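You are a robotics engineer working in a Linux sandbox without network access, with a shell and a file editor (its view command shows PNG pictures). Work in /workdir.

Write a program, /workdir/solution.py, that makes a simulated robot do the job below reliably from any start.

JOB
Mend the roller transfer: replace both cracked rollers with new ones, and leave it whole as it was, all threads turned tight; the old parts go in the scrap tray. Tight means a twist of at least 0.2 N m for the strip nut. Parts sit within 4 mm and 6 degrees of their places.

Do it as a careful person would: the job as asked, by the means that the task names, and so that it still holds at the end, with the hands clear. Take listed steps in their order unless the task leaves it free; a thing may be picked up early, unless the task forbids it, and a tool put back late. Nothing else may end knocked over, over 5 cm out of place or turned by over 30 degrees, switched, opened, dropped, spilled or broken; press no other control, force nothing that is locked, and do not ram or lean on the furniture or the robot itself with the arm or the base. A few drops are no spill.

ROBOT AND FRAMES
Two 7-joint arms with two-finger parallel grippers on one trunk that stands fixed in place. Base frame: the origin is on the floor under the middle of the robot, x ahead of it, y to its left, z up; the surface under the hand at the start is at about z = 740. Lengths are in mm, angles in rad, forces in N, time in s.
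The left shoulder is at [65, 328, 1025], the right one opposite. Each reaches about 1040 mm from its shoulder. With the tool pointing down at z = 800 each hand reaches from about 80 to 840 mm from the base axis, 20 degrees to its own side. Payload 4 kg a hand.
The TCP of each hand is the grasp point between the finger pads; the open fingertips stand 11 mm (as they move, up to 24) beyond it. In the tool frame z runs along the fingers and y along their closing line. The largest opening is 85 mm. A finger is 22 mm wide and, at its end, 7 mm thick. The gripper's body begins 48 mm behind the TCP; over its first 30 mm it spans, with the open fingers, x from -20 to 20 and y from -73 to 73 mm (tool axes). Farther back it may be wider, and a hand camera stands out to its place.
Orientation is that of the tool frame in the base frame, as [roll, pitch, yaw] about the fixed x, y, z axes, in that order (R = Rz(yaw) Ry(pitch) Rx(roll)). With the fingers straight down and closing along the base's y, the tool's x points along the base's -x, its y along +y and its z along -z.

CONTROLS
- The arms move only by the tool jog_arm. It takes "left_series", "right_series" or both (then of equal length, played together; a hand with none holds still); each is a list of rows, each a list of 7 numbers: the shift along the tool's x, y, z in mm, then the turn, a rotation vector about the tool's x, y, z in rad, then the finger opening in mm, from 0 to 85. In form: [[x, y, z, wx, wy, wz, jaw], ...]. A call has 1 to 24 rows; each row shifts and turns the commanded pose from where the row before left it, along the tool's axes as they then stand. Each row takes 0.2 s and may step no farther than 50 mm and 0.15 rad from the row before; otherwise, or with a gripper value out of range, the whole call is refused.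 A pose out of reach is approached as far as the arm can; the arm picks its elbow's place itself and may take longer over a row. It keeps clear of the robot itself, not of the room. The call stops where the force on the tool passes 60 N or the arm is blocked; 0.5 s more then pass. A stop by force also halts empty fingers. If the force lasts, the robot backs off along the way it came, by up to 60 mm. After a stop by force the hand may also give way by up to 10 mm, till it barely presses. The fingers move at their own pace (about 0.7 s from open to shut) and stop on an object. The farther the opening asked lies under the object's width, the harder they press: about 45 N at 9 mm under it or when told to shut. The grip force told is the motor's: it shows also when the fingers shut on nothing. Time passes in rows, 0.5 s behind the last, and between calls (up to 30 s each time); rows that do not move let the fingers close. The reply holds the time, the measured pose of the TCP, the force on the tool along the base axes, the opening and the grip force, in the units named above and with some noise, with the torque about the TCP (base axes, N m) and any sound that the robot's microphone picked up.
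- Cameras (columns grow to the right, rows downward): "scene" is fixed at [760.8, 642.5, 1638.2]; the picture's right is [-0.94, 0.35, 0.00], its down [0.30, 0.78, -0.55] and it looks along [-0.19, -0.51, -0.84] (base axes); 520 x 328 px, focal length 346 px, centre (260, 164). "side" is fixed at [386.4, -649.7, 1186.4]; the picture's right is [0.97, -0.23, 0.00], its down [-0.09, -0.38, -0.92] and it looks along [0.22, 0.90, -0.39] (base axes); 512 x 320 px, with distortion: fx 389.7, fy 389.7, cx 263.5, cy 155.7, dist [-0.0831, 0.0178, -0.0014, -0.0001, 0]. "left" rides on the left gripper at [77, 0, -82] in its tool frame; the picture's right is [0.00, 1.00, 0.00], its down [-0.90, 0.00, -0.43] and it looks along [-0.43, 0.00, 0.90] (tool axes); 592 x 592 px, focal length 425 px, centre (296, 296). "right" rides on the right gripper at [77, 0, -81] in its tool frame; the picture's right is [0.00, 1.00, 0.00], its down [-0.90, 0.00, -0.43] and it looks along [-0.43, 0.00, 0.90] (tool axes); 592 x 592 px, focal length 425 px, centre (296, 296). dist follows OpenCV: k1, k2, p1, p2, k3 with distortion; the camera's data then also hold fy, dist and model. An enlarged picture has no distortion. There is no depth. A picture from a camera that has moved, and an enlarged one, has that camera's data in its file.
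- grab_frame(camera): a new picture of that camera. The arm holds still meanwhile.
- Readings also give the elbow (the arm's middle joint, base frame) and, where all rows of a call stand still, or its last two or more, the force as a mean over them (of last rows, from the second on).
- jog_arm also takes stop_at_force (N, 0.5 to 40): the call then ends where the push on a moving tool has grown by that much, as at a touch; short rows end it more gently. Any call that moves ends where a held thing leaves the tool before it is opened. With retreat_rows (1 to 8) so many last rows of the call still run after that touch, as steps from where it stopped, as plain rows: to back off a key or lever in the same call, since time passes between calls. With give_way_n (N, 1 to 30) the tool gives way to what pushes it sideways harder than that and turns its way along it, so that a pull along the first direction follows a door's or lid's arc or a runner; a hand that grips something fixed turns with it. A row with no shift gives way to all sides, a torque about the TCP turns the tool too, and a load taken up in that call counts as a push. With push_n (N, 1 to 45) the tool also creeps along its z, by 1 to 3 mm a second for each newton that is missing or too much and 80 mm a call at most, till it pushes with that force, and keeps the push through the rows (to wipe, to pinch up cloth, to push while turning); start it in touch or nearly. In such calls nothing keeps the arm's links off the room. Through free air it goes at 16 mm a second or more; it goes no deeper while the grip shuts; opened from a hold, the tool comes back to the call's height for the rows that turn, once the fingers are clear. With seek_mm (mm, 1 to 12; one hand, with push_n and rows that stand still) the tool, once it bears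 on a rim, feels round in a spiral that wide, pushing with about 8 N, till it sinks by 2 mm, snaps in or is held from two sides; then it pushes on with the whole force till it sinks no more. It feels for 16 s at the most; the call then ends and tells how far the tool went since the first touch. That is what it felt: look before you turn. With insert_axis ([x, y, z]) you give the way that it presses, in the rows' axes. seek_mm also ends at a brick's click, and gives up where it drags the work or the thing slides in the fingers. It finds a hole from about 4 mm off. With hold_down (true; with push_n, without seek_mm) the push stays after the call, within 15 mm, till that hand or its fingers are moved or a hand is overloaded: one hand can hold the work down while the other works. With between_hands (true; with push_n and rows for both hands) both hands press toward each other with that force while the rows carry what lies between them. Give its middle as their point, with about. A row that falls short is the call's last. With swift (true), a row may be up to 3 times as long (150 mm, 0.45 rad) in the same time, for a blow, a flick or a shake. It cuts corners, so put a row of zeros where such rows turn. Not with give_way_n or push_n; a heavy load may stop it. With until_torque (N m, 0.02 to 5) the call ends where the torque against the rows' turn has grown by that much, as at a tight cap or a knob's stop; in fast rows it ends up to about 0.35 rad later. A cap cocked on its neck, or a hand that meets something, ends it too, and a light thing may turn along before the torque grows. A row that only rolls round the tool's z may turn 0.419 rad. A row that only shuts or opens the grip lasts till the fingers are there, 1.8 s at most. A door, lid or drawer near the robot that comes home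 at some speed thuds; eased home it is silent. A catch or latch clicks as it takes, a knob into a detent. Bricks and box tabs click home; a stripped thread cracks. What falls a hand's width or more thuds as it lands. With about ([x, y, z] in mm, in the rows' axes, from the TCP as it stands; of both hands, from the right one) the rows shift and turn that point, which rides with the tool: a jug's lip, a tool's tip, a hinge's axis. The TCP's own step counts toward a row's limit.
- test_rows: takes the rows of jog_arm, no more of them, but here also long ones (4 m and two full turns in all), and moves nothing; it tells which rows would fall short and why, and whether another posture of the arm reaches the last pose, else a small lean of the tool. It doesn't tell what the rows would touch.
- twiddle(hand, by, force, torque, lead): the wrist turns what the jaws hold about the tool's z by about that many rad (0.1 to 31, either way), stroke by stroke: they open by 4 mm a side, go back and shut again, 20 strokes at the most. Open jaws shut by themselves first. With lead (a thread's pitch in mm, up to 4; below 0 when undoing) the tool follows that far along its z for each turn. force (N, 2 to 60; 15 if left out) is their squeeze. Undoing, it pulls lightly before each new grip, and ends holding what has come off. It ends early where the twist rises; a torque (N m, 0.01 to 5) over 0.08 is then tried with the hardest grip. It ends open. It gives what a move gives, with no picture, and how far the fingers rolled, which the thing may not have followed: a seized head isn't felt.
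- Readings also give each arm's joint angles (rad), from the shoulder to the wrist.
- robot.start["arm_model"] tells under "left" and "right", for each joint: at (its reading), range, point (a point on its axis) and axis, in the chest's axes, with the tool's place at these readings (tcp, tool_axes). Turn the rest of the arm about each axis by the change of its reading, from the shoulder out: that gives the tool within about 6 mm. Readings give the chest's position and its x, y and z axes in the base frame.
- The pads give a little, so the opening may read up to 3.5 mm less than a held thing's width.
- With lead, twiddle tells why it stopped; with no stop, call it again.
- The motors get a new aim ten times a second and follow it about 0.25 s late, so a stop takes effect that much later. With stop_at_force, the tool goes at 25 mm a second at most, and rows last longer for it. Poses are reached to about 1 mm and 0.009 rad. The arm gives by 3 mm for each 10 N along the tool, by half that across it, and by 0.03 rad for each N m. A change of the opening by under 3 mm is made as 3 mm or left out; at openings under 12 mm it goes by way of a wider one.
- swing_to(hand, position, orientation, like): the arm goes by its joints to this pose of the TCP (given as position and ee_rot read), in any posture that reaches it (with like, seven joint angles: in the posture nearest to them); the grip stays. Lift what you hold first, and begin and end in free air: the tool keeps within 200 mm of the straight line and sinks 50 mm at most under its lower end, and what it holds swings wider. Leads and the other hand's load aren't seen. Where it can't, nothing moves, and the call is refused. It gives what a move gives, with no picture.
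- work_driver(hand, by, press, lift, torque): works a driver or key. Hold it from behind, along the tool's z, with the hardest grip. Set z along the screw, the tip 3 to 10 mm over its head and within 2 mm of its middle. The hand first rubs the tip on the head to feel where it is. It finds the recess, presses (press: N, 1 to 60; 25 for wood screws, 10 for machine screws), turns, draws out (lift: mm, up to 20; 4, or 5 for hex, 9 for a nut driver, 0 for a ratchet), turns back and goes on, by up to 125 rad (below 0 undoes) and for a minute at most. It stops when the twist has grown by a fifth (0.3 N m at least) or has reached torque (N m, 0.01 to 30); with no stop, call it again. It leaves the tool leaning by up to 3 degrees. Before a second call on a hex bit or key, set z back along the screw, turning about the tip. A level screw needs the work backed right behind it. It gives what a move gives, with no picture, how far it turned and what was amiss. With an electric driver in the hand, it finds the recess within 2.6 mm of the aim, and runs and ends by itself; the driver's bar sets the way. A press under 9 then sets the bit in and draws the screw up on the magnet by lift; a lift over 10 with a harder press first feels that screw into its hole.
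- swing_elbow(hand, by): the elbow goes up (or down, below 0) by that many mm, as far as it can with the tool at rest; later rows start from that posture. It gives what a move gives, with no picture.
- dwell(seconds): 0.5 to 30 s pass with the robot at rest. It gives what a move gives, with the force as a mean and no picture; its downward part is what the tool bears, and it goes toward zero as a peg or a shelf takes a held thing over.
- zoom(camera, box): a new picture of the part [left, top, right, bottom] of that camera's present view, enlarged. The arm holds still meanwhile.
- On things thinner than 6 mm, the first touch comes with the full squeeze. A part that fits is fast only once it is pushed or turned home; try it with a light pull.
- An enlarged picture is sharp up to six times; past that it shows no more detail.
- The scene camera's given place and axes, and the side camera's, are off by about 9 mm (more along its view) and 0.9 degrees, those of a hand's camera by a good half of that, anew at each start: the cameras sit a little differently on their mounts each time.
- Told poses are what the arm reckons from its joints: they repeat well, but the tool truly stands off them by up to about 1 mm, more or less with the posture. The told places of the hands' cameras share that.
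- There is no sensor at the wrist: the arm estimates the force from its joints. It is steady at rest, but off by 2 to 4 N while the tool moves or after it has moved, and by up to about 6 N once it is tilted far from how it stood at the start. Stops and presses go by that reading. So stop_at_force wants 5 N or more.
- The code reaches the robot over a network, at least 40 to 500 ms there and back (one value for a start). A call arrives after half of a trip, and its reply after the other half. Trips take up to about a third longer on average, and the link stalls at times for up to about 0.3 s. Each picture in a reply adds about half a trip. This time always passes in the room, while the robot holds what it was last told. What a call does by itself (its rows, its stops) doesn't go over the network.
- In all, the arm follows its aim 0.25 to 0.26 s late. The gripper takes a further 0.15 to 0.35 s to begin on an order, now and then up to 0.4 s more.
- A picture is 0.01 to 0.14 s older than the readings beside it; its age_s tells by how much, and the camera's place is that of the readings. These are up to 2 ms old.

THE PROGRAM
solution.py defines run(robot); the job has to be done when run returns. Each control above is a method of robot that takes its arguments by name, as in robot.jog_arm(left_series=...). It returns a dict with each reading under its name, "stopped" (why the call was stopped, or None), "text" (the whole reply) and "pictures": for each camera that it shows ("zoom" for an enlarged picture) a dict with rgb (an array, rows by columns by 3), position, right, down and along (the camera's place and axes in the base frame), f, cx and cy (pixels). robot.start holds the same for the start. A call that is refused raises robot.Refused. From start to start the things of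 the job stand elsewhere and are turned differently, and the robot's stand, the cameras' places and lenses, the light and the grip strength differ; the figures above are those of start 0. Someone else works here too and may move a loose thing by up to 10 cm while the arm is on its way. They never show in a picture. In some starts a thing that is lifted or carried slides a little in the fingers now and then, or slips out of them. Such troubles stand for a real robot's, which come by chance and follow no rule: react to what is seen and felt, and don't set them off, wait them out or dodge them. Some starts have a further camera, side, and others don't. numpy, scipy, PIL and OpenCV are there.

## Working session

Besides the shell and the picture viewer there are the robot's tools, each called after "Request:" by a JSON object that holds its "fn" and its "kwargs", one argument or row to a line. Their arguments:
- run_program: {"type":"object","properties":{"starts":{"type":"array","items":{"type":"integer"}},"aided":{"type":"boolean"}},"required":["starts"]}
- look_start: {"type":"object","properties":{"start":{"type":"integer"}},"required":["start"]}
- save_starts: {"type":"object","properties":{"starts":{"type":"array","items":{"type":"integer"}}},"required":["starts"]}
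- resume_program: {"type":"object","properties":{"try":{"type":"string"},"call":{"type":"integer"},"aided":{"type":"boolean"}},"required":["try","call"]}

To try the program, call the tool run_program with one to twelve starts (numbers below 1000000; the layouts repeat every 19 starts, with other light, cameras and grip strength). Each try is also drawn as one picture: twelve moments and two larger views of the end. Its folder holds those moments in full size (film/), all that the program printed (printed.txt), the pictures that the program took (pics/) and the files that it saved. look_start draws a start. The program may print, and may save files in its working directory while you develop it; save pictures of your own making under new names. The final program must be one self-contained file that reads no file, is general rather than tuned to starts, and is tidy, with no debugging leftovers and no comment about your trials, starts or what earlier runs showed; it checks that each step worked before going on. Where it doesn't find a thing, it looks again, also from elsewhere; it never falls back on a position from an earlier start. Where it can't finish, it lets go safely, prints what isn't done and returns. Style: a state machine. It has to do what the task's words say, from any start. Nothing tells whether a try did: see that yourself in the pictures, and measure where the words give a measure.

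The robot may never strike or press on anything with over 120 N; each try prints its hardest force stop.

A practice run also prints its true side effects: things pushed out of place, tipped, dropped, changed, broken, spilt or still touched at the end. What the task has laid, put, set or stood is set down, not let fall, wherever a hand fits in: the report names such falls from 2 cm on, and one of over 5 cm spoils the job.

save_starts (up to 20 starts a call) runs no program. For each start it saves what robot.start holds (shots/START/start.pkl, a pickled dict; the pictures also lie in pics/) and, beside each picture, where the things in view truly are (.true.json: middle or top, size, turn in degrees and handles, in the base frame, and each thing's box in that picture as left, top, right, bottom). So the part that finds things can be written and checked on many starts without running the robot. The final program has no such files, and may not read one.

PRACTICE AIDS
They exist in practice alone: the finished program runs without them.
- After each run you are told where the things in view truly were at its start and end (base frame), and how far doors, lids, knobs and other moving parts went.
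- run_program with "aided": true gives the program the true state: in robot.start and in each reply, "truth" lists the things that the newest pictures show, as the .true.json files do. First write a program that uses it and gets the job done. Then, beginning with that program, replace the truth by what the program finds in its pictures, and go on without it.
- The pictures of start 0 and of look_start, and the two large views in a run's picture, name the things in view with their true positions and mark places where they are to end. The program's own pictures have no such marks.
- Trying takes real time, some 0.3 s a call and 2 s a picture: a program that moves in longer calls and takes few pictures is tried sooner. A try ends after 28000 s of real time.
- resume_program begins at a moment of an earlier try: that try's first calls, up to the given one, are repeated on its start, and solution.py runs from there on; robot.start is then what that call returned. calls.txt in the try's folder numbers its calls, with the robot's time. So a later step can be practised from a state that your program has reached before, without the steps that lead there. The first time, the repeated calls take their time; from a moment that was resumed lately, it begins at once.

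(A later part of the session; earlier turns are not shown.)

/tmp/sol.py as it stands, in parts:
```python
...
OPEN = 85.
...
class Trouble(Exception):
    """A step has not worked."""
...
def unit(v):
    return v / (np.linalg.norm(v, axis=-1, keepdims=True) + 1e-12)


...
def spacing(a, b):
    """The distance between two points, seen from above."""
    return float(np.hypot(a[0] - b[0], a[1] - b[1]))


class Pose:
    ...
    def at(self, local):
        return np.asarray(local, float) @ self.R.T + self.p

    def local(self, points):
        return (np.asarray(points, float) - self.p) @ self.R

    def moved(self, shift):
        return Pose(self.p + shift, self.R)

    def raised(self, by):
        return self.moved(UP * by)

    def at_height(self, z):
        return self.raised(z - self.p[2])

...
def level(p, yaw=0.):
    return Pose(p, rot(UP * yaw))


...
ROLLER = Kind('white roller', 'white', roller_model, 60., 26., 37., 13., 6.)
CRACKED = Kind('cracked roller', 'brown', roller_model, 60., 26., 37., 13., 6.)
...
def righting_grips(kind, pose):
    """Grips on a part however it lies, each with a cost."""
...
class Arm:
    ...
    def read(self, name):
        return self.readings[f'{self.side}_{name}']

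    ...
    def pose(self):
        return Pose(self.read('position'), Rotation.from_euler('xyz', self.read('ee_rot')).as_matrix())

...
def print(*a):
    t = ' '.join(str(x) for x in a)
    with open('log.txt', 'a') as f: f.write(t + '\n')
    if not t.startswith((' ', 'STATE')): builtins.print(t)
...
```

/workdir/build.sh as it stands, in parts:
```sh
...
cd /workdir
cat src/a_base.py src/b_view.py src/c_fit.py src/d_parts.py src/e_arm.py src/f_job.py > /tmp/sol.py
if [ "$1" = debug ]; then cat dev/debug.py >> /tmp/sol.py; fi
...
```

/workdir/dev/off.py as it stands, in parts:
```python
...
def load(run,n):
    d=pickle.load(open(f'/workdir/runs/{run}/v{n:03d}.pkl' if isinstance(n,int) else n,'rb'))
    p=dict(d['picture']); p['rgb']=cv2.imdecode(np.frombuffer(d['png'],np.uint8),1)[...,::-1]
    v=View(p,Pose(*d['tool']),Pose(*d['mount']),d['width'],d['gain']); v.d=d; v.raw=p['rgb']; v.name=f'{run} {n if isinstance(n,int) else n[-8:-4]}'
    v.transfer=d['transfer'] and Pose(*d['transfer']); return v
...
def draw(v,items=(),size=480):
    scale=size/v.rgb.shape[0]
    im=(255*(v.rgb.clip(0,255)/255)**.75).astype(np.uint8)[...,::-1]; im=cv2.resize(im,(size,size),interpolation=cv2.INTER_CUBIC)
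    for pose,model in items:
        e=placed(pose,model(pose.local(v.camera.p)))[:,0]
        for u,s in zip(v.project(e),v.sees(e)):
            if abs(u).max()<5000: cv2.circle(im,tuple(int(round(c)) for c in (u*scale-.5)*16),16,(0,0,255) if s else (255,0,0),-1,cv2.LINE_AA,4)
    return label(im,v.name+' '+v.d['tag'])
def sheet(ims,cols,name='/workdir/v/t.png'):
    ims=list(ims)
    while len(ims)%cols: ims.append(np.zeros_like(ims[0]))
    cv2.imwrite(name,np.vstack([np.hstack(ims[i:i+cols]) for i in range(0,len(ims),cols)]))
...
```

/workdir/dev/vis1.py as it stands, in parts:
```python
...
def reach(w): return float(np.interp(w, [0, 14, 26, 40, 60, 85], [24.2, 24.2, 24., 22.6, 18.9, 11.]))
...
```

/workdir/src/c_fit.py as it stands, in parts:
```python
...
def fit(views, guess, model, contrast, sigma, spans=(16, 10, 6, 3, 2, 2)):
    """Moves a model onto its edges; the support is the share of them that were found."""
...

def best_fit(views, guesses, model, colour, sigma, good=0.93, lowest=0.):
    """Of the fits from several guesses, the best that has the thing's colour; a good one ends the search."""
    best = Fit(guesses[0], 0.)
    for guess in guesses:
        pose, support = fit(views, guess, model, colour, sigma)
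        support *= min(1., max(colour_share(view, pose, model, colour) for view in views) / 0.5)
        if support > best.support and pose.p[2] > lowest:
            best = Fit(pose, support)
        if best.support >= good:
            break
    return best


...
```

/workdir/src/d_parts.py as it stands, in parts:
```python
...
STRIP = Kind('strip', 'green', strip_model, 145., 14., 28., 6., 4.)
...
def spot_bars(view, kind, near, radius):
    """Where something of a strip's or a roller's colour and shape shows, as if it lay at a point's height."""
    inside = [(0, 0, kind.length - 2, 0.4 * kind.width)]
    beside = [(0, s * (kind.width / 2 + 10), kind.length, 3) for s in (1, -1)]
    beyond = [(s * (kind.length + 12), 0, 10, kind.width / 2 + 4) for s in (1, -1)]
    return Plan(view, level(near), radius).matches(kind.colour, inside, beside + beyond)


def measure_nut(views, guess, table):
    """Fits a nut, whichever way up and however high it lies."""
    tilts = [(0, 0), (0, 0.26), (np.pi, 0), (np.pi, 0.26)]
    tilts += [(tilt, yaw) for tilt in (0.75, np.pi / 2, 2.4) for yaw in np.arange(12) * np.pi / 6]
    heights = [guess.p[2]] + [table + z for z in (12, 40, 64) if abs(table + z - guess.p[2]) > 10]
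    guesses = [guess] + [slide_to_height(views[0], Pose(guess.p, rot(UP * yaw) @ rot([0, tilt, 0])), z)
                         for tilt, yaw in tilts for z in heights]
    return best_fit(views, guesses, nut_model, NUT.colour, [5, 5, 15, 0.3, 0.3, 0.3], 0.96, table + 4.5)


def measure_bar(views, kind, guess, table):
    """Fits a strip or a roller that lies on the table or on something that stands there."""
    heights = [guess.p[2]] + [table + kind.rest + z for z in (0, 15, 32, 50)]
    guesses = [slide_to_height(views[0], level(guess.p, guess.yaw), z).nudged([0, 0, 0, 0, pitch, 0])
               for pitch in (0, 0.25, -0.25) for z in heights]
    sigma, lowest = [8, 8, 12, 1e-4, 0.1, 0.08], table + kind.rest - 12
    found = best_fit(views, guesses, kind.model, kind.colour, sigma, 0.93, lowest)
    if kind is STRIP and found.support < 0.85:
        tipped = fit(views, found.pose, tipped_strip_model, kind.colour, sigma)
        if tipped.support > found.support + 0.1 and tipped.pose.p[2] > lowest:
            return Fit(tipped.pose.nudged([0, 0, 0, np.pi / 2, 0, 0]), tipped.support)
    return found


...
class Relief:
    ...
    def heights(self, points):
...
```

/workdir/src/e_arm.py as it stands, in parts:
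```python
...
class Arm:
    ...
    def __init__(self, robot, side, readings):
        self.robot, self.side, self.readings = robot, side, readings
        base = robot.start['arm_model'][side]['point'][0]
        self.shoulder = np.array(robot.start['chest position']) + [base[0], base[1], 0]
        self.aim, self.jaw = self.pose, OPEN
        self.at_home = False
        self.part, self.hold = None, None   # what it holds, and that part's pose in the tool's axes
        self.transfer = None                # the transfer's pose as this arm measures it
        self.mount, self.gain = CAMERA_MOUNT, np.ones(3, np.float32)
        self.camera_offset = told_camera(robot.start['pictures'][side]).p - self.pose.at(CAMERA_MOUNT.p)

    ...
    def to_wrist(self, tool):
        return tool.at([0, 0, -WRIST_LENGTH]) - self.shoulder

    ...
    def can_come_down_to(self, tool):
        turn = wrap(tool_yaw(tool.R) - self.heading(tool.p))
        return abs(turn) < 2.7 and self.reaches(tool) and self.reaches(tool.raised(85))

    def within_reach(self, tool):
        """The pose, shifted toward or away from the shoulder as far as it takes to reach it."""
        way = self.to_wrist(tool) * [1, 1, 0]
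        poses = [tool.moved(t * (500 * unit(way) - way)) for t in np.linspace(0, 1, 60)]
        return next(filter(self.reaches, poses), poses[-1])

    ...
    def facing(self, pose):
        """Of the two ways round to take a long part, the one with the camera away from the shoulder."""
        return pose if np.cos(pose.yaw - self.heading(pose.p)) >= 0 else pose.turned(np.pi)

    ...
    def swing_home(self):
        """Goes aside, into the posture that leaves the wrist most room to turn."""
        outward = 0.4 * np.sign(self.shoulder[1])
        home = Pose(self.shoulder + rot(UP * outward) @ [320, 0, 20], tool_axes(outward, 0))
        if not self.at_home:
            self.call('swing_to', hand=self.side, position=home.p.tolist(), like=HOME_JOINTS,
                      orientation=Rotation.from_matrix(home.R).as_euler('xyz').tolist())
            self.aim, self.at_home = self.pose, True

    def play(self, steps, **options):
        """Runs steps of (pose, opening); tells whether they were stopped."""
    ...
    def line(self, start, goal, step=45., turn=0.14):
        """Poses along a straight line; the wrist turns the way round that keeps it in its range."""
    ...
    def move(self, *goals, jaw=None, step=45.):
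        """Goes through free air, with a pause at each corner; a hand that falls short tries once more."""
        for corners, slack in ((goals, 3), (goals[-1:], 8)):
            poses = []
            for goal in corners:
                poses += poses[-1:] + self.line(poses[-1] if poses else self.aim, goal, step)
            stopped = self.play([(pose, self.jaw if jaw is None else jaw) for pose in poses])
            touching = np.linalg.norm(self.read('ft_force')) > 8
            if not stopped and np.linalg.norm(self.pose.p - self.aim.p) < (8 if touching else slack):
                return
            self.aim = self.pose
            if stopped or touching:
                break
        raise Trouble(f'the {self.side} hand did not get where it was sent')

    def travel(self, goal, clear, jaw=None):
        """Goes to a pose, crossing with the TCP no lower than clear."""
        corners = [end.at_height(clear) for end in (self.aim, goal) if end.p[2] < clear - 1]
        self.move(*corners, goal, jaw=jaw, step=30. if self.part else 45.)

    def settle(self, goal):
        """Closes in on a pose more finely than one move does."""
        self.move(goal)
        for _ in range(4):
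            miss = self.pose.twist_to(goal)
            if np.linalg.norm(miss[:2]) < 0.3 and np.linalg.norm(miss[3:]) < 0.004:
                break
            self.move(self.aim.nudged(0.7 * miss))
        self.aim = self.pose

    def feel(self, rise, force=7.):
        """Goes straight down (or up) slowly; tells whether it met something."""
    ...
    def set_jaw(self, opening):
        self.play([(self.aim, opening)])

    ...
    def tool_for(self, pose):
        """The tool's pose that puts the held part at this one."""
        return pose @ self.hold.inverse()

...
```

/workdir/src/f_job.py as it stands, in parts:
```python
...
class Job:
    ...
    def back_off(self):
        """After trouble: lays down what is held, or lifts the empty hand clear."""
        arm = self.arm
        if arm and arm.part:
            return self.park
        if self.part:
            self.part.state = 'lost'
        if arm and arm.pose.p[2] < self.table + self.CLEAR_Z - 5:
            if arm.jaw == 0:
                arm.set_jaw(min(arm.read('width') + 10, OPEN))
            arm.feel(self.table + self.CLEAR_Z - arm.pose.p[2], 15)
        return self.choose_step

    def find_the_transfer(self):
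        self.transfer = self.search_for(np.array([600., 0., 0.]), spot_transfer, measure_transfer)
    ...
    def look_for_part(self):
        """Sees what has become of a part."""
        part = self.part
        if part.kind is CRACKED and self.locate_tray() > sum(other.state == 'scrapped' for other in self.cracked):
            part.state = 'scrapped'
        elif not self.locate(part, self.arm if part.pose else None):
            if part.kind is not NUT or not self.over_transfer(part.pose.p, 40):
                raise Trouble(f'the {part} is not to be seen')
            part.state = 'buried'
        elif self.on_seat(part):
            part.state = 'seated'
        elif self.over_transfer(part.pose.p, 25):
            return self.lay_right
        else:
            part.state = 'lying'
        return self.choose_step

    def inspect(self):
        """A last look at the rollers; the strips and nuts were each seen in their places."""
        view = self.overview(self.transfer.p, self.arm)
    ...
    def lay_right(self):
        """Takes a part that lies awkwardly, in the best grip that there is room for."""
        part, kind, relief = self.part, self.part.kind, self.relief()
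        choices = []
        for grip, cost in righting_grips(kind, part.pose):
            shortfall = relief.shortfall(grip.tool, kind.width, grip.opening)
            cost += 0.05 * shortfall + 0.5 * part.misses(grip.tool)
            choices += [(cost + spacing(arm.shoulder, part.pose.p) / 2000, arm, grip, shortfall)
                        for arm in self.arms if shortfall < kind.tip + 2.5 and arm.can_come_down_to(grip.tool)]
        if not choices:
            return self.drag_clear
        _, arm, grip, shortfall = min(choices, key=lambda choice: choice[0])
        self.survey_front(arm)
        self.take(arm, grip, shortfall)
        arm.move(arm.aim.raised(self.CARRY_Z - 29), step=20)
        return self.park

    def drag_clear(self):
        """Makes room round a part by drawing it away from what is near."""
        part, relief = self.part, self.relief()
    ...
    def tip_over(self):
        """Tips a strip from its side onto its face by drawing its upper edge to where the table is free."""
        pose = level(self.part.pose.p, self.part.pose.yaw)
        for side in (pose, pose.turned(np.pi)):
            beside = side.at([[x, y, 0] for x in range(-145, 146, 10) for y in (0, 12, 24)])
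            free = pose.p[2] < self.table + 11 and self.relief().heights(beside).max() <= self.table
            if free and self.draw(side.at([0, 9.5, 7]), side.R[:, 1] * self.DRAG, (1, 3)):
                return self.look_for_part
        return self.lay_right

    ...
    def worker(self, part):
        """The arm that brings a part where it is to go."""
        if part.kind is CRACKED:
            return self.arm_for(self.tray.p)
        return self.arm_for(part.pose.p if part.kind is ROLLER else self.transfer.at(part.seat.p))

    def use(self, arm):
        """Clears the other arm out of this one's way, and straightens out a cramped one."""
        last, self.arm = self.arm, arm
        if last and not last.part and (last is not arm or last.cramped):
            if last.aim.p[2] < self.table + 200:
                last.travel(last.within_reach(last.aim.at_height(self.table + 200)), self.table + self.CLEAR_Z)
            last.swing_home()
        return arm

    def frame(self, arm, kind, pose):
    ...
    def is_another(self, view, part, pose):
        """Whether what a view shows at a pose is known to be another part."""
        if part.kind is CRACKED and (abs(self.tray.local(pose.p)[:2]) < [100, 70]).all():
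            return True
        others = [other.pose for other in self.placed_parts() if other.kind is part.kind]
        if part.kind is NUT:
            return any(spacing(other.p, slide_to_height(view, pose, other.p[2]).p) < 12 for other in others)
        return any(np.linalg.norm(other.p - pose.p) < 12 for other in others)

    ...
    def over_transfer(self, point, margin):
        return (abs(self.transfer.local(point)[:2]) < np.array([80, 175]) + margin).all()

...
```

```bash
cd /workdir && n=$(grep -n 'fetch: the left hand did not' runs/015_start9/log.txt | head -1 | cut -d: -f1); sed -n "$((n-32)),$((n+14))p" runs/015_start9/log.txt | cut -c1-330
```

```text
    v088 #390 l close nut f425 at [632.09 150.09 957.97]
    v089 #391 l close nut f2566 at [632.09 150.22 958.17]
      fit 1 nut_model [638.51 150.57 805.62] up [ 0.   -0.01  1.  ] yaw 15 0.99
    SEEN nut (x +69, y +0) [638.51 150.57 805.62] tilt 1 err [-0.49  0.57  0.62] yaw -30.0 tilt 0
      #392 t969 l jog_a n7  p[331.3, 183.7, 893.0] F[-0.1, -0.2, 1.7] M[-0.14, 0.36, 0.06] w85.3/0.1 q 1.9 0.5 1.6 2.4 -0.7 0.6 0.2 
      #393 t970 l jog_a n1  p[333.6, 187.5, 894.3] F[-1.7, -2.1, 1.5] M[0.19, -0.04, 0.09] w85.3/0.0 q 1.9 0.5 1.6 2.4 -0.7 0.6 0.3 
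    v090 #394 l close nut f425 at [333.37 187.32 894.42]
    v091 #395 l close nut f2566 at [333.39 187.37 894.41]
      fit 1 nut_model [331.15 194.39 748.18] up [ 0. -0.  1.] yaw -7 0.98
    SEEN nut (x -69, y +0) [331.15 194.39 748.18] tilt 0 err [-0.85  0.39  1.18] yaw 158.0 tilt 0
    FORCED FLIP
STATE lay_right nut (x -69, y +0) #395 t970 wall 1517
      #396 t972 l jog_a n2  p[333.4, 188.1, 941.0] F[-1.8, -0.2, 0.7] M[-0.12, -0.09, 0.03] w85.3/0.1 q 2.1 0.5 1.9 2.3 -0.6 0.8 0.2 
      #397 t980 l swing n0  p[354.4, 454.5, 1045.0] F[-1.2, -1.8, -1.3] M[0.14, -0.1, -0.02] w85.3/0.0 q -0.3 0.0 0.2 1.8 -0.0 1.3 0.0 
      #398 t982 l jog_a n7  p[345.5, 151.2, 1014.6] F[-2.9, 0.3, -0.9] M[-0.22, -0.11, -0.07] w85.3/0.0 q 0.2 -0.0 -0.5 2.0 0.2 0.9 -0.8 
    v092 #399 l overview f425 at [ 345.16  150.94 1014.77]
    GRIP left at [-0.97 -0.01 17.7 ] yaw -125 z [ 0.22  0.32 -0.92] 38.0 short 0.0
      #400 t988 l jog_a n20  p[327.1, 187.9, 796.3] F[-0.7, -1.3, -1.1] M[0.03, 0.02, -0.01] w37.9/0.0 q 0.6 0.6 -0.3 2.3 1.0 0.7 0.4 
      #401 t991 l jog_a n10 {'stop_at_force': 7.0} p[326.7, 188.5, 768.3] F[-0.4, -2.9, 0.4] M[0.19, 0.13, 0.14] w37.9/0.1 q 0.7 0.7 -0.3 2.3 1.1 0.6 0.3 
      #402 t993 l jog_a n1  p[326.6, 188.5, 768.6] F[-0.3, -2.8, 1.0] M[0.18, 0.17, 0.16] w25.2/39.4 q 0.7 0.7 -0.3 2.3 1.1 0.6 0.3 
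      #403 t996 l jog_a n10 {'stop_at_force': 25} p[326.1, 188.2, 797.6] F[-0.2, -3.0, -1.8] M[0.36, 0.2, -0.01] w25.2/39.3 q 0.6 0.6 -0.3 2.3 1.0 0.7 0.4 
      #404 t998 l jog_a n3  p[326.1, 187.9, 856.7] F[-0.6, -0.9, -1.9] M[0.13, 0.04, -0.21] w25.2/40.1 q 0.5 0.4 -0.5 2.2 0.8 0.8 0.6 
STATE park nut (x -69, y +0) #404 t998 wall 1552
    PLACE [-238.    48.     7.5] yaw -89 tool z [ 0.01 -0.78 -0.62]
      #405 t1001 l jog_a n14  p[330.1, 208.8, 782.7] F[-1.8, -0.5, 1.2] M[0.06, 0.09, 0.51] w25.2/40.2 q -1.1 1.2 -0.9 2.3 0.1 0.3 1.9 
      #406 t1004 l jog_a n10 {'stop_at_force': 7.0} p[330.3, 208.4, 764.5] F[-3.4, -3.2, 1.3] M[-0.12, -0.23, 0.84] w23.9/40.1 q -1.0 1.2 -0.9 2.3 0.1 0.2 1.9 ["stopped in row 9 (left hand): the force on the tool changed by as much as was asked; the commanded pose now lies on the row's line, as far along as 
      #407 t1005 l jog_a n3 {'stop_at_force': 7.0} p[330.3, 208.6, 764.4] F[-3.6, -1.8, 1.1] M[-0.16, -0.12, 0.77] w23.9/39.2 q -1.0 1.3 -0.9 2.3 0.1 0.2 1.9 ["stopped in row 3 (left hand): the force on the tool changed by as much as was asked; the commanded pose now lies on the row's line, as far along as 
    LOWERED nut (x -69, y +0) 5.0
      #408 t1007 l jog_a n1  p[330.5, 208.7, 764.4] F[-2.9, -1.7, 0.8] M[-0.13, -0.04, 0.71] w34.0/0.1 q -1.0 1.3 -0.9 2.3 0.1 0.2 1.9 
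      #409 t1009 l jog_a n6  p[330.8, 219.9, 793.0] F[-3.7, -2.0, -0.2] M[-0.05, -0.26, 0.83] w34.0/0.1 q -1.1 1.2 -0.9 2.3 0.1 0.3 1.9 
      #410 t1010 l jog_a n16  p[330.9, 214.7, 870.4] F[-2.7, 0.1, 1.5] M[-0.06, -0.04, 0.38] w85.3/0.0 q -1.2 0.9 -1.2 2.5 -0.1 0.1 1.6 ['left hand out of reach, approached as far as the arm can: row 6 (row 6: joint 4 at its end (1 is at the shoulder); short by 2.0 mm and 0.087 rad)']
      #411 t1012 l jog_a n10  p[331.0, 214.8, 870.3] F[-2.7, 0.1, 1.6] M[-0.05, -0.04, 0.39] w85.3/0.0 q -1.2 0.9 -1.2 2.5 -0.1 0.1 1.6 ['left hand out of reach, approached as far as the arm can: row 1 (row 1: joint 4 at its end (1 is at the shoulder); short by 3.0 mm and 0.14 rad)']
fetch: the left hand did not get where it was sent
STATE back_off nut (x -69, y +0) #411 t1012 wall 1573
STATE look_for_part nut (x -69, y +0) #411 t1012 wall 1573
      #412 t1012 l jog_a n10  p[331.0, 214.8, 870.3] F[-2.7, 0.1, 1.6] M[-0.05, -0.04, 0.38] w85.3/0.0 q -1.2 0.9 -1.2 2.5 -0.1 0.1 1.6 ['left hand out of reach, approached as far as the arm can: row 1 (row 1: joint 4 at its end (1 is at the shoulder); short by 3.0 mm and 0.14 rad)']
      #413 t1014 l jog_a n10  p[331.0, 214.8, 870.3] F[-2.6, 0.1, 1.5] M[-0.05, -0.04, 0.38] w85.3/0.2 q -1.2 0.9 -1.2 2.5 -0.1 0.1 1.6 ['left hand out of reach, approached as far as the arm can: row 1 (row 1: joint 4 at its end (1 is at the shoulder); short by 3.0 mm and 0.14 rad)']
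look_for_part: the left hand did not get where it was sent
STATE back_off nut (x -69, y +0) #413 t1014 wall 1576
STATE look_for_part nut (x -69, y +0) #413 t1014 wall 1576
      #414 t1014 l jog_a n10  p[331.0, 214.8, 870.3] F[-2.6, 0.1, 1.5] M[-0.05, -0.05, 0.37] w85.3/0.0 q -1.2 0.9 -1.2 2.5 -0.1 0.1 1.6 ['left hand out of reach, approached as far as the arm can: row 1 (row 1: joint 4 at its end (1 is at the shoulder); short by 3.0 mm and 0.14 rad)']
      #415 t1015 l jog_a n10  p[331.0, 214.8, 870.4] F[-2.6, 0.1, 1.5] M[-0.05, -0.03, 0.38] w85.3/0.1 q -1.2 0.9 -1.2 2.5 -0.1 0.1 1.6 ['left hand out of reach, approached as far as the arm can: row 1 (row 1: joint 4 at its end (1 is at the shoulder); short by 3.0 mm and 0.14 rad)']
look_for_part: the left hand did not get where it was sent
STATE back_off nut (x -69, y +0) #415 t1015 wall 1578
STATE look_for_part nut (x -69, y +0) #415 t1015 wall 1578
      #416 t1016 l jog_a n10  p[331.0, 214.8, 870.3] F[-2.6, 0.1, 1.6] M[-0.05, -0.04, 0.38] w85.3/0.0 q -1.2 0.9 -1.2 2.5 -0.1 0.1 1.6 ['left hand out of reach, approached as far as the arm can: row 1 (row 1: joint 4 at its end (1 is at the shoulder); short by 3.0 mm and 0.14 rad)']
      #417 t1017 l jog_a n10  p[331.0, 214.8, 870.3] F[-2.6, 0.1, 1.5] M[-0.06, -0.05, 0.38] w85.3/0.1 q -1.2 0.9 -1.2 2.5 -0.1 0.1 1.6 ['left hand out of reach, approached as far as the arm can: row 1 (row 1: joint 4 at its end (1 is at the shoulder); short by 3.0 mm and 0.14 rad)']
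```

```bash
cd /workdir && f(){ grep -v '^      ' runs/015_start$1/log.txt | grep -v '^    v' | sed 's/(x \(.69\), y +0)/\1/; s/wall.*//; s/STATE //' ; }; for s in 0 2 3; do echo == $s; f $s | awk '/fetch strip/{p=1} /fetch nut/{p=0} p' | grep -E 'SEEN|FORCED|tip_over|not meet|lay_right|drag|LOWERED' | sed 's/ *SEEN strip/S/; s/  */ /g; s/err.*yaw//' | uniq | cut -c1-70 | head -42; done
```

```text
== 0
S +69 [476.34 153.76 746.57] tilt 90  -92.0 tilt 90
tip_over strip +69 #248 t556 
tip_over: the fingertips did not meet the strip +69
S +69 [467.92 154.12 746.64] tilt 90  -94.0 tilt 90
S +69 [468.08 154.12 747.28] tilt 90  -94.0 tilt 90
S +69 [467.79 154.1 746.2 ] tilt 90  -94.0 tilt 90
tip_over strip +69 #270 t587 
tip_over: the fingertips did not meet the strip +69
S +69 [459.35 154.49 746.15] tilt 90  -95.0 tilt 90
S +69 [459.45 154.53 746.12] tilt 90  -95.0 tilt 90
S +69 [459.65 154.9 746.5 ] tilt 90  -95.0 tilt 90
tip_over strip +69 #293 t627 
tip_over: the fingertips did not meet the strip +69
S +69 [451.39 155.06 746.23] tilt 90  -93.0 tilt 90
S +69 [451.5 155.06 746.54] tilt 90  -93.0 tilt 90
S +69 [451.16 154.91 746.35] tilt 90  -93.0 tilt 90
tip_over strip +69 #316 t667 
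tip_over: the fingertips did not meet the strip +69
S +69 [367.08 153.4 969.89] tilt 90  -91.0 tilt 0
S +69 None None None
S +69 [431.47 168.39 892.56] tilt 90  -91.0 tilt 90
== 2
S +69 [417.78 51.5 747.18] tilt 90  -90.0 tilt 90
tip_over strip +69 #280 t646 
S +69 [418.61 51.22 746.06] tilt 0  -94.0 tilt 180
S +69 [418.75 51.12 746.76] tilt 0  -94.0 tilt 180
 LOWERED strip +69 -0.1
S +69 [638.86 50.82 791.75] tilt 0  -90.0 tilt 180
S -69 [386.33 50.7 746.56] tilt 0  -90.0 tilt 0
 FORCED TIP
S -69 [388.36 49.92 746.78] tilt 90  -91.0 tilt 90
S -69 [388.41 49.9 747.46] tilt 90  -91.0 tilt 90
S -69 [388.31 50.06 747.19] tilt 90  -91.0 tilt 90
tip_over strip -69 #346 t749 
S -69 [390.89 50.24 746.4 ] tilt 0  -94.0 tilt 180
S -69 [390.88 50.12 746.41] tilt 0  -94.0 tilt 180
 FORCED TIP
S -69 [390.17 48.9 747.17] tilt 90  -95.0 tilt 90
S -69 [389.98 48.9 747.41] tilt 90  -95.0 tilt 90
S -69 [390.34 48.9 747.73] tilt 90  -95.0 tilt 90
tip_over strip -69 #386 t807 
S -69 [388.2 49.79 747. ] tilt 0  -92.0 tilt 0
S -69 [387.73 49.95 745.8 ] tilt 0  -92.0 tilt 0
fetch: the fingertips did not meet the strip -69
S -69 [379.04 49.54 746.79] tilt 0  -92.0 tilt 0
S -69 [379.15 49.65 747.07] tilt 0  -92.0 tilt 0
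 LOWERED strip -69 0.0
S -69 [501.26 50.02 792.44] tilt 0  -90.0 tilt 0
== 3
S +69 [539. 2.18 746.32] tilt 0  -91.0 tilt 0
 LOWERED strip +69 0.5
S +69 [738.65 1.48 793.01] tilt 0  -90.0 tilt 0
S -69 [484.12 3.06 747.95] tilt 0  -90.0 tilt 0
fetch: the fingertips did not meet the strip -69
S -69 [476.15 2.83 746.32] tilt 0  -90.0 tilt 0
S -69 [475.8 3. 746.44] tilt 0  -90.0 tilt 0
fetch: the fingertips did not meet the strip -69
S -69 [470.81 3.58 745.82] tilt 0  -90.0 tilt 0
S -69 [471.15 3.66 747.39] tilt 0  -90.0 tilt 0
fetch: the fingertips did not meet the strip -69
S -69 [465.84 3.41 747.99] tilt 0  -90.0 tilt 0
S -69 [465.12 2.41 745.15] tilt 0  -90.0 tilt 0
 LOWERED strip -69 -0.1
S -69 [601.15 0.14 793.9 ] tilt 0  -90.0 tilt 0
```

```bash
cd /workdir && grep -v '^      #' runs/015_start0/log.txt | awk '/tip_over strip.*#316/{p=1} p' | head -64 | cut -c1-150 | grep -v '^      fit.* 0\.[0-3][0-9]*$'; grep -E '^      #(249|25[0-3]) ' runs/015_start0/log.txt | cut -c1-150; grep -v '^      ' runs/015_start0/log.txt | grep -B1 'STATE tip_over' | grep SEEN | head -4
```

```text
STATE tip_over strip (x +69, y +0) #316 t667 wall 1107
    SETTLED [ 0.24  0.43  0.25 -0.03  0.23 -0.24]
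tip_over: the fingertips did not meet the strip (x +69, y +0)
STATE back_off strip (x +69, y +0) #324 t680 wall 1124
STATE look_for_part strip (x +69, y +0) #327 t688 wall 1135
    v080 #329 l close strip f425 at [452.47 161.29 891.51]
      fit 1 strip_model [441.88 155.2  746.46] up [-0.   -0.01  1.  ] yaw -92 0.42
      fit 1 strip_model [442.02 135.07 857.49] up [-0. -0.  1.] yaw 88 0.75
      fit 1 strip_model [438.89  45.13 857.11] up [ 0. -0.  1.] yaw -92 0.77
      fit 1 strip_model [444.86 216.9  856.79] up [-0.02  0.01  1.  ] yaw -92 0.64
    v081 #331 l close strip f425 at [ 444.2   140.78 1022.18]
      fit 1 strip_model [441.14 193.98 914.12] up [0.   0.04 1.  ] yaw -92 0.54
      fit 1 strip_model [436.53  59.03 918.07] up [0.   0.01 1.  ] yaw 88 0.59
    v082 #333 l close strip f425 at [ 438.21   50.07 1091.72]
      fit 1 strip_model [438.99 148.82 939.46] up [0.   0.11 0.99] yaw -92 0.59
      fit 1 strip_model [431.18 152.66 747.35] up [0.   0.01 1.  ] yaw 88 0.63
    v083 #335 l close strip f425 at [ 361.25   53.24 1069.73]
      fit 1 strip_model [376.39 153.43 941.02] up [0.   0.02 1.  ] yaw 88 0.62
      fit 1 strip_model [375.61 161.22 944.25] up [ 0.   -0.01  1.  ] yaw 88 0.63
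    v084 #337 l close strip f425 at [ 368.2   158.84 1117.57]
    SEEN strip (x +69, y +0) [367.08 153.4  969.89] tilt 90 err [-61.92   0.4  223.89] yaw -91.0 tilt 0
    v085 #339 l close strip f425 at [367.47 159.68 891.99]
      fit 1 strip_model [402.14 134.03 861.83] up [0. 0. 1.] yaw 88 0.73
      fit 1 strip_model [404.87 212.22 861.52] up [-0.  0.  1.] yaw -92 0.64
    v086 #341 l close strip f425 at [ 398.22  140.   1026.09]
      fit 1 strip_model [414.75  60.83 923.99] up [0.   0.07 1.  ] yaw 88 0.58
    v087 #343 l close strip f425 at [ 413.82   47.38 1096.58]
      fit 1 strip_model [426.82 114.61 948.79] up [0.01 0.07 1.  ] yaw 88 0.51
    v088 #345 l close strip f425 at [ 428.29  120.08 1095.38]
      fit 1 strip_model [430.08 152.57 745.48] up [-0.   -0.01  1.  ] yaw -92 0.64
      fit 1 strip_model [429.3   49.74 953.9 ] up [0.   0.03 1.  ] yaw 88 0.52
      fit 1 strip_model [428.87  37.33 955.19] up [0.   0.04 1.  ] yaw 88 0.49
    v089 #347 l close strip f425 at [ 352.76   32.14 1108.92]
    SEEN strip (x +69, y +0) None None None
    v090 #349 l overview f425 at [ 405.29  153.32 1016.27]
      fit 1 strip_model [429.62 154.46 746.31] up [0. 0. 1.] yaw 88 0.64
      fit 1 strip_model [429.62 154.59 746.33] up [-0.  0.  1.] yaw -92 0.64
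      fit 1 strip_model [440.72  82.4  914.34] up [-0.02 -0.02  1.  ] yaw -92 0.54
    v091 #351 l close strip f425 at [ 442.95   82.01 1088.4 ]
      fit 1 strip_model [436.52  40.14 948.  ] up [0.   0.07 1.  ] yaw -92 0.5
      fit 1 strip_model [440.18 150.73 944.51] up [-0.    0.03  1.  ] yaw 88 0.52
    v092 #353 l close strip f425 at [ 440.59  156.43 1092.26]
      fit 1 strip_model [441.36 213.98 864.34] up [0.03 0.8  0.6 ] yaw -93 0.44
      fit 1 strip_model [434.75  67.62 952.15] up [0.   0.04 1.  ] yaw 88 0.55
    v093 #355 l close strip f425 at [ 436.32   57.17 1129.33]
      fit 1 strip_model [434.41  36.86 963.8 ] up [0.   0.14 0.99] yaw -92 0.44
      fit 1 strip_model [431.8  147.3  764.19] up [0.   0.07 1.  ] yaw 88 0.46
    v094 #357 l close strip f425 at [432.68 153.95 911.16]
      fit 1 strip_model [435.1  168.43 867.26] up [-0.  0.  1.] yaw -92 0.69
      fit 1 strip_model [437.3  230.95 865.85] up [0.   0.02 1.  ] yaw -92 0.71
    v095 #359 l close strip f425 at [514.58 234.56 992.18]
    SEEN strip (x +69, y +0) None None None
    v096 #361 l overview f425 at [ 405.04  150.75 1016.55]
      fit 1 strip_model [429.65 153.98 746.32] up [0. 0. 1.] yaw 88 0.64
      fit 1 strip_model [429.67 154.2  746.37] up [-0.    0.01  1.  ] yaw -92 0.64
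      fit 1 strip_model [434.28  55.67 854.17] up [ 0.01 -0.93  0.36] yaw -103 0.7
      #249 t559 l jog_a n8  p[485.1, 153.7, 797.2] F[-0.4, -0.9, -0.7] M[0.15, -0.14, 0.04] w0.0/35.0 q 0.2 0.7 -0.3 1.8 0.3 0.7 1.0 
      #250 t560 l jog_a n1  p[484.6, 154.1, 788.4] F[-0.2, 0.4, 1.4] M[-0.02, -0.11, 0.1] w0.0/35.5 q 0.2 0.7 -0.3 1.8 0.3 0.7 1.0 
      #251 t560 l jog_a n1  p[486.4, 153.5, 789.9] F[-1.5, -1.0, 0.4] M[-0.06, -0.3, -0.07] w0.0/35.3 q 0.2 0.7 -0.3 1.8 0.3 0.7 1.0 
      #252 t561 l jog_a n1  p[485.9, 152.3, 789.7] F[-0.6, 0.8, -0.3] M[-0.28, -0.15, -0.09] w0.0/35.3 q 0.2 0.7 -0.3 1.8 0.3 0.7 1.0 
      #253 t562 l jog_a n1  p[485.3, 153.9, 788.8] F[-0.2, -0.8, 0.3] M[-0.02, -0.23, 0.09] w0.0/35.2 q 0.2 0.7 -0.3 1.8 0.3 0.7 1.0 
    SEEN strip (x +69, y +0) [476.34 153.76 746.57] tilt 90 err [ 0.34  0.76 -0.43] yaw -92.0 tilt 90
    SEEN strip (x +69, y +0) [467.79 154.1  746.2 ] tilt 90 err [ 0.79  0.1  -0.8 ] yaw -94.0 tilt 90
    SEEN strip (x +69, y +0) [459.65 154.9  746.5 ] tilt 90 err [ 0.65 -0.1  -0.5 ] yaw -95.0 tilt 90
    SEEN strip (x +69, y +0) [451.16 154.91 746.35] tilt 90 err [ 0.16 -0.09 -0.65] yaw -93.0 tilt 90
```

```bash
cd /workdir && python3 - <<'E'
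def sub(f,a,b):
    s=open(f).read(); assert s.count(a)==1,(f,a,s.count(a)); open(f,'w').write(s.replace(a,b))
sub('src/c_fit.py',"good=0.93, lowest=0.):","good, heights=(0., np.inf)):")
sub('src/c_fit.py',"and pose.p[2] > lowest:","and heights[0] < pose.p[2] < heights[1]:")
sub('src/d_parts.py',"0.96, table + 4.5)","0.96, (table + 4.5, table + 95))")
sub('src/d_parts.py',"""    sigma, lowest = [8, 8, 12, 1e-4, 0.1, 0.08], table + kind.rest - 12
    found = best_fit(views, guesses, kind.model, kind.colour, sigma, 0.93, lowest)
    if kind is STRIP and found.support < 0.85:
        tipped = fit(views, found.pose, tipped_strip_model, kind.colour, sigma)
        if tipped.support > found.support + 0.1 and tipped.pose.p[2] > lowest:
""","""    sigma, bounds = [8, 8, 12, 1e-4, 0.1, 0.08], (table + kind.rest - 12, table + 88)
    found = best_fit(views, guesses, kind.model, kind.colour, sigma, 0.93, bounds)
    if kind is STRIP and found.support < 0.85:
        tipped = best_fit(views, [found.pose] + guesses[:2], tipped_strip_model, kind.colour, sigma, 0.93, bounds)
        if tipped.support > found.support + 0.1:
""")
E
cat > /tmp/pair.py <<'E'
exec(open('/workdir/dev/off.py').read())
for n in (80,85,90,94):
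    v=load('015_start0',n); table=v.transfer.p[2]
    print(n,[(t['centre'],t['yaw'],t['tilt']) for t in v.d['truth'] if t['name']=='guide strip'])
    for g in [level([451,155,747],np.radians(88))]+spot_bars(v,STRIP,np.array([450,155,746.]),200):
        r=measure_bar([v],STRIP,g,table); print('   ',g.p,'->',r.pose.p,'%.0f'%np.degrees(r.pose.yaw),r.pose.R[2,2].round(2),round(r.support,2))
sheet([draw(load('015_start0',n),size=600) for n in (80,95)],2)
E
python3 /tmp/pair.py
```

```text
80 [([429.0, 153.0, 746.0], -91.0, 0), ([443.0, 156.0, 747.0], -91.0, 90)]
    [451. 155. 747.] -> [442.88 155.17 747.  ] 88 0.0 0.61
    [436. 155. 746.] -> [442.88 155.18 747.02] 88 0.0 0.61
    [428. 231. 746.] -> [430.88 152.42 757.04] -93 1.0 0.52
85 [([429.0, 153.0, 746.0], -91.0, 0), ([443.0, 156.0, 747.0], -91.0, 90)]
    [451. 155. 747.] -> [443.41 151.72 745.59] 89 0.0 0.94
    [438. 155. 746.] -> [445.43 154.56 739.69] 88 -0.0 0.79
    [426. 155. 746.] -> [429.55 152.1  746.28] 88 1.0 0.64
    [446.  79. 746.] -> [443.02  78.85 739.27] -92 -0.0 0.78
90 [([429.0, 153.0, 746.0], -91.0, 0), ([443.0, 156.0, 747.0], -91.0, 90)]
    [451. 155. 747.] -> [442.81 155.66 747.42] 88 0.0 0.61
    [436. 155. 746.] -> [429.62 154.46 746.29] 88 1.0 0.64
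    [428. 231. 746.] -> [429.56 154.51 746.32] -92 1.0 0.64
94 [([429.0, 153.0, 746.0], -91.0, 0), ([443.0, 156.0, 747.0], -91.0, 90)]
    [451. 155. 747.] -> [443.33 154.89 746.4 ] 88 0.0 0.61
    [436. 155. 746.] -> [431.   155.8  767.71] 88 0.98 0.41
    [444.  79. 746.] -> [436.51  84.99 811.18] -87 -0.0 0.55
```

View /workdir/v/t.png

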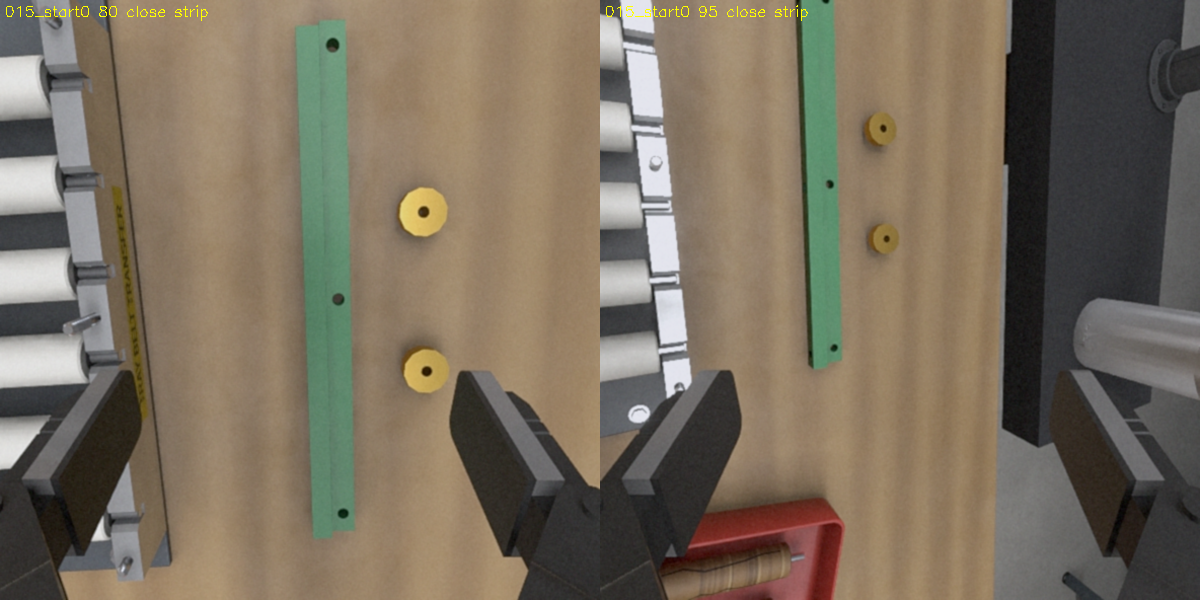

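```bash
cd /workdir && python3 - <<'E'
def sub(f,a,b):
    s=open(f).read(); assert s.count(a)==1,(f,a,s.count(a)); open(f,'w').write(s.replace(a,b))
f='src/f_job.py'; e='src/e_arm.py'
sub(f,"""        pose = level(self.part.pose.p, self.part.pose.yaw)
""","""        pose = level(self.part.pose.p, self.part.pose.yaw)
        aside = (7.5, 6.3, 8.7)[len(self.part.bad_grips) % 3]
""")
sub(f,"side.at([0, 9.5, 7])","side.at([0, aside, 7])")
sub(f,"        return any(np.linalg.norm(other.p - pose.p) < 12 for other in others)",
      "        same = [40, 0.65 * part.kind.width, 0.8 * part.kind.width]\n        return any(np.linalg.norm(level(other.p, other.yaw).local(pose.p) / same) < 1 for other in others)")
sub(f,"""        elif self.over_transfer(part.pose.p, 25):
            return self.lay_right
        else:
            part.state = 'lying'
""","""        else:
            part.state = 'lying'
            if self.over_transfer(part.pose.p, 25):
                return self.fetch if part.kind in (ROLLER, CRACKED) else self.lay_right
""")
sub(f,"""        choices = []
        for grip, cost in righting_grips(kind, part.pose):""","""        scrapper, choices = self.worker(part) if kind is CRACKED else None, []
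        for grip, cost in righting_grips(kind, part.pose):""")
sub(f,"""            choices += [(cost + spacing(arm.shoulder, part.pose.p) / 2000, arm, grip, shortfall)
""","""            choices += [(cost + spacing(arm.shoulder, part.pose.p) / 2000 - 0.3 * (arm is scrapper), arm, grip, shortfall)
""")
sub(f,"""        arm.move(arm.aim.raised(self.CARRY_Z - 29), step=20)
        return self.park
""","""        arm.move(arm.aim.raised(self.CARRY_Z - 29), step=20)
        if arm is scrapper and arm.can_come_down_to(arm.tool_for(arm.facing(self.lane))):
            return self.scrap
        return self.park
""")
sub(f,"""        arm = self.arm
        if arm and arm.part:
            return self.park
        if self.part:
            self.part.state = 'lost'
        if arm and arm.pose.p[2] < self.table + self.CLEAR_Z - 5:
            if arm.jaw == 0:
                arm.set_jaw(min(arm.read('width') + 10, OPEN))
            arm.feel(self.table + self.CLEAR_Z - arm.pose.p[2], 15)
        return self.choose_step
""","""        arm = self.arm
        if arm and arm.part:
            self.use(arm)
            return self.park
        if self.part:
            self.part.state = 'lost'
        if arm and arm.pose.p[2] < self.table + self.CLEAR_Z - 5:
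            if arm.jaw == 0:
                arm.set_jaw(min(arm.read('width') + 10, OPEN))
            arm.feel(self.table + self.CLEAR_Z - arm.pose.p[2], 15)
        return self.choose_step
""")
sub(f,"""        last, self.arm = self.arm, arm
        if last and not last.part and (last is not arm or last.cramped):
            if last.aim.p[2] < self.table + 200:
                last.travel(last.within_reach(last.aim.at_height(self.table + 200)), self.table + self.CLEAR_Z)
            last.swing_home()
        return arm
""","""        last = self.arm
        if last and (last.stuck or not last.part and (last is not arm or last.cramped)):
            last.rise(self.table + self.CLEAR_Z, self.table + 200)
            last.swing_home()
        self.arm = arm
        return arm
""")
sub(e,"""        self.at_home = False
        self.part, self.hold""","""        self.at_home, self.stuck = False, False
        self.part, self.hold""")
sub(e,"""            self.aim, self.at_home = self.pose, True
""","""            self.aim, self.at_home, self.stuck = self.pose, True, False
""")
sub(e,"""            if stopped or touching:
                break
""","""            if stopped or touching:
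                break
        else:
            self.stuck = True
""")
sub(e,"""    def settle(self, goal):""","""    def rise(self, clear, height):
        \"\"\"Goes straight up till it is clear, then on to a height and toward the middle of its reach.\"\"\"
        way = self.to_wrist(self.aim) * [1, 1, 0]
        for goal in (self.aim.at_height(clear), self.aim.at_height(height).moved(0.4 * (450 * unit(way) - way))):
            if self.aim.p[2] < goal.p[2] - 1:
                self.play([(pose, self.jaw) for pose in self.line(self.aim, goal, 30.)])
                self.aim = self.pose
        if self.aim.p[2] < clear - 5:
            raise Trouble(f'the {self.side} hand does not get clear')

    def settle(self, goal):""")
E
f(){ grep -v '^      ' runs/015_start$1/log.txt | grep -v '^    v' | sed 's/(x \(.69\), y +0)/\1/; s/wall.*//; s/STATE //' ; }; for s in 4 10; do echo == $s; f $s | awk '/fetch nut/{p=1} p' | grep -E 'SEEN|FORCED|LOWERED|TIGHT|:' | sed 's/ *SEEN nut/S/; s/  */ /g; s/\[[^]]*\]//; s/err.*yaw [-0-9.]*//' | uniq | cut -c1-40 | tr '\n' '|'; done; echo; f 12 | grep -B7 -A8 'no room' | cut -c1-140 | head -40
```

```text
== 4
S +69  tilt 180  tilt 180| LOWERED nut +69 6.6|S +69  tilt 1  tilt 0| LOWERED nut +69 0.4| TIGHT True 0.78 24.8|S +69  tilt 0  tilt 0|S -69  tilt 0  tilt 0| FORCED FLIP| LOWERED nut -69 9.4|S -69  tilt 90  tilt 90| FORCED FLIP| LOWERED nut -69 1.0|S -69  tilt 180  tilt 180| LOWERED nut -69 6.3|S -69  tilt 90  tilt 90| LOWERED nut -69 0.9|S -69  tilt 0  tilt 0| LOWERED nut -69 0.3| TIGHT True 0.64 24.8|S -69  tilt 0  tilt 0|== 10
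S +69  tilt 180 | LOWERED nut +69 7.2|S +69  tilt 83  tilt 90| LOWERED nut +69 4.5|S +69  tilt 1  tilt 0| LOWERED nut +69 0.0| TIGHT True 0.59 24.8|S +69  tilt 1  tilt 0|S -69  tilt 1  tilt 0| FORCED FLIP| LOWERED nut -69 7.6|S -69  tilt 90  tilt 90| FORCED FLIP| LOWERED nut -69 1.0|S -69  tilt 179  tilt 180|S -69  tilt 180  tilt 180| LOWERED nut -69 8.0|S -69  tilt 1  tilt 0| LOWERED nut -69 0.3| TIGHT False 0.17 25.7| TIGHT True 0.63 24.8|S -69  tilt 0  tilt 0|
    SEEN cracked roller (x +0, y -66) [574.58 164.78 754.2 ] tilt 1 err [0.58 1.78 1.2 ] yaw -119.0 tilt 13
fetch cracked roller (x +0, y -66) #174 t516 
    TRAY 1 [556.55 269.52 739.58   0.     0.   -30.92] err [-0.45 -0.48 -0.42] yaw -121.0 tilt 0
    SEEN cracked roller (x +0, y -66) None None None
    SEEN cracked roller (x +0, y -66) [573.32 162.54 752.84] tilt 0 err [-0.68 -0.46 -0.16] yaw -119.0 tilt 13
lay_right cracked roller (x +0, y -66) #186 t545 
drag_clear cracked roller (x +0, y -66) #186 t545 
drag_clear: there is no room for the fingers round the cracked roller (x +0, y -66)
back_off cracked roller (x +0, y -66) #186 t545 
look_for_part cracked roller (x +0, y -66) #186 t545 
    TRAY 1 [556.83 269.62 739.58   0.     0.   -30.92] err [-0.17 -0.38 -0.42] yaw -121.0 tilt 0
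    SEEN cracked roller (x +0, y -66) [575.39 165.43 757.72] tilt 4 err [1.39 2.43 4.72] yaw -119.0 tilt 13
fetch cracked roller (x +0, y -66) #192 t560 
    TRAY 1 [556.57 269.52 739.8    0.     0.   -30.92] err [-0.43 -0.48 -0.2 ] yaw -121.0 tilt 0
    SEEN cracked roller (x +0, y -66) None None None
    SEEN cracked roller (x +0, y -66) None None None
    SEEN cracked roller (x +0, y -66) [575.22 167.86 760.86] tilt 4 err [1.22 4.86 7.86] yaw -119.0 tilt 13
lay_right cracked roller (x +0, y -66) #210 t601 
drag_clear cracked roller (x +0, y -66) #210 t601 
drag_clear: there is no room for the fingers round the cracked roller (x +0, y -66)
back_off cracked roller (x +0, y -66) #210 t601 
look_for_part cracked roller (x +0, y -66) #210 t601 
    TRAY 1 [556.73 269.46 739.68   0.     0.   -30.94] err [-0.27 -0.54 -0.32] yaw -121.0 tilt 0
    SEEN cracked roller (x +0, y -66) None None None
    SEEN cracked roller (x +0, y -66) [575.4  165.15 758.07] tilt 5 err [1.4  2.15 5.07] yaw -119.0 tilt 13
fetch cracked roller (x +0, y -66) #222 t630 
    TRAY 1 [556.73 269.68 739.74   0.     0.   -30.9 ] err [-0.27 -0.32 -0.26] yaw -121.0 tilt 0
    SEEN cracked roller (x +0, y -66) None None None
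```

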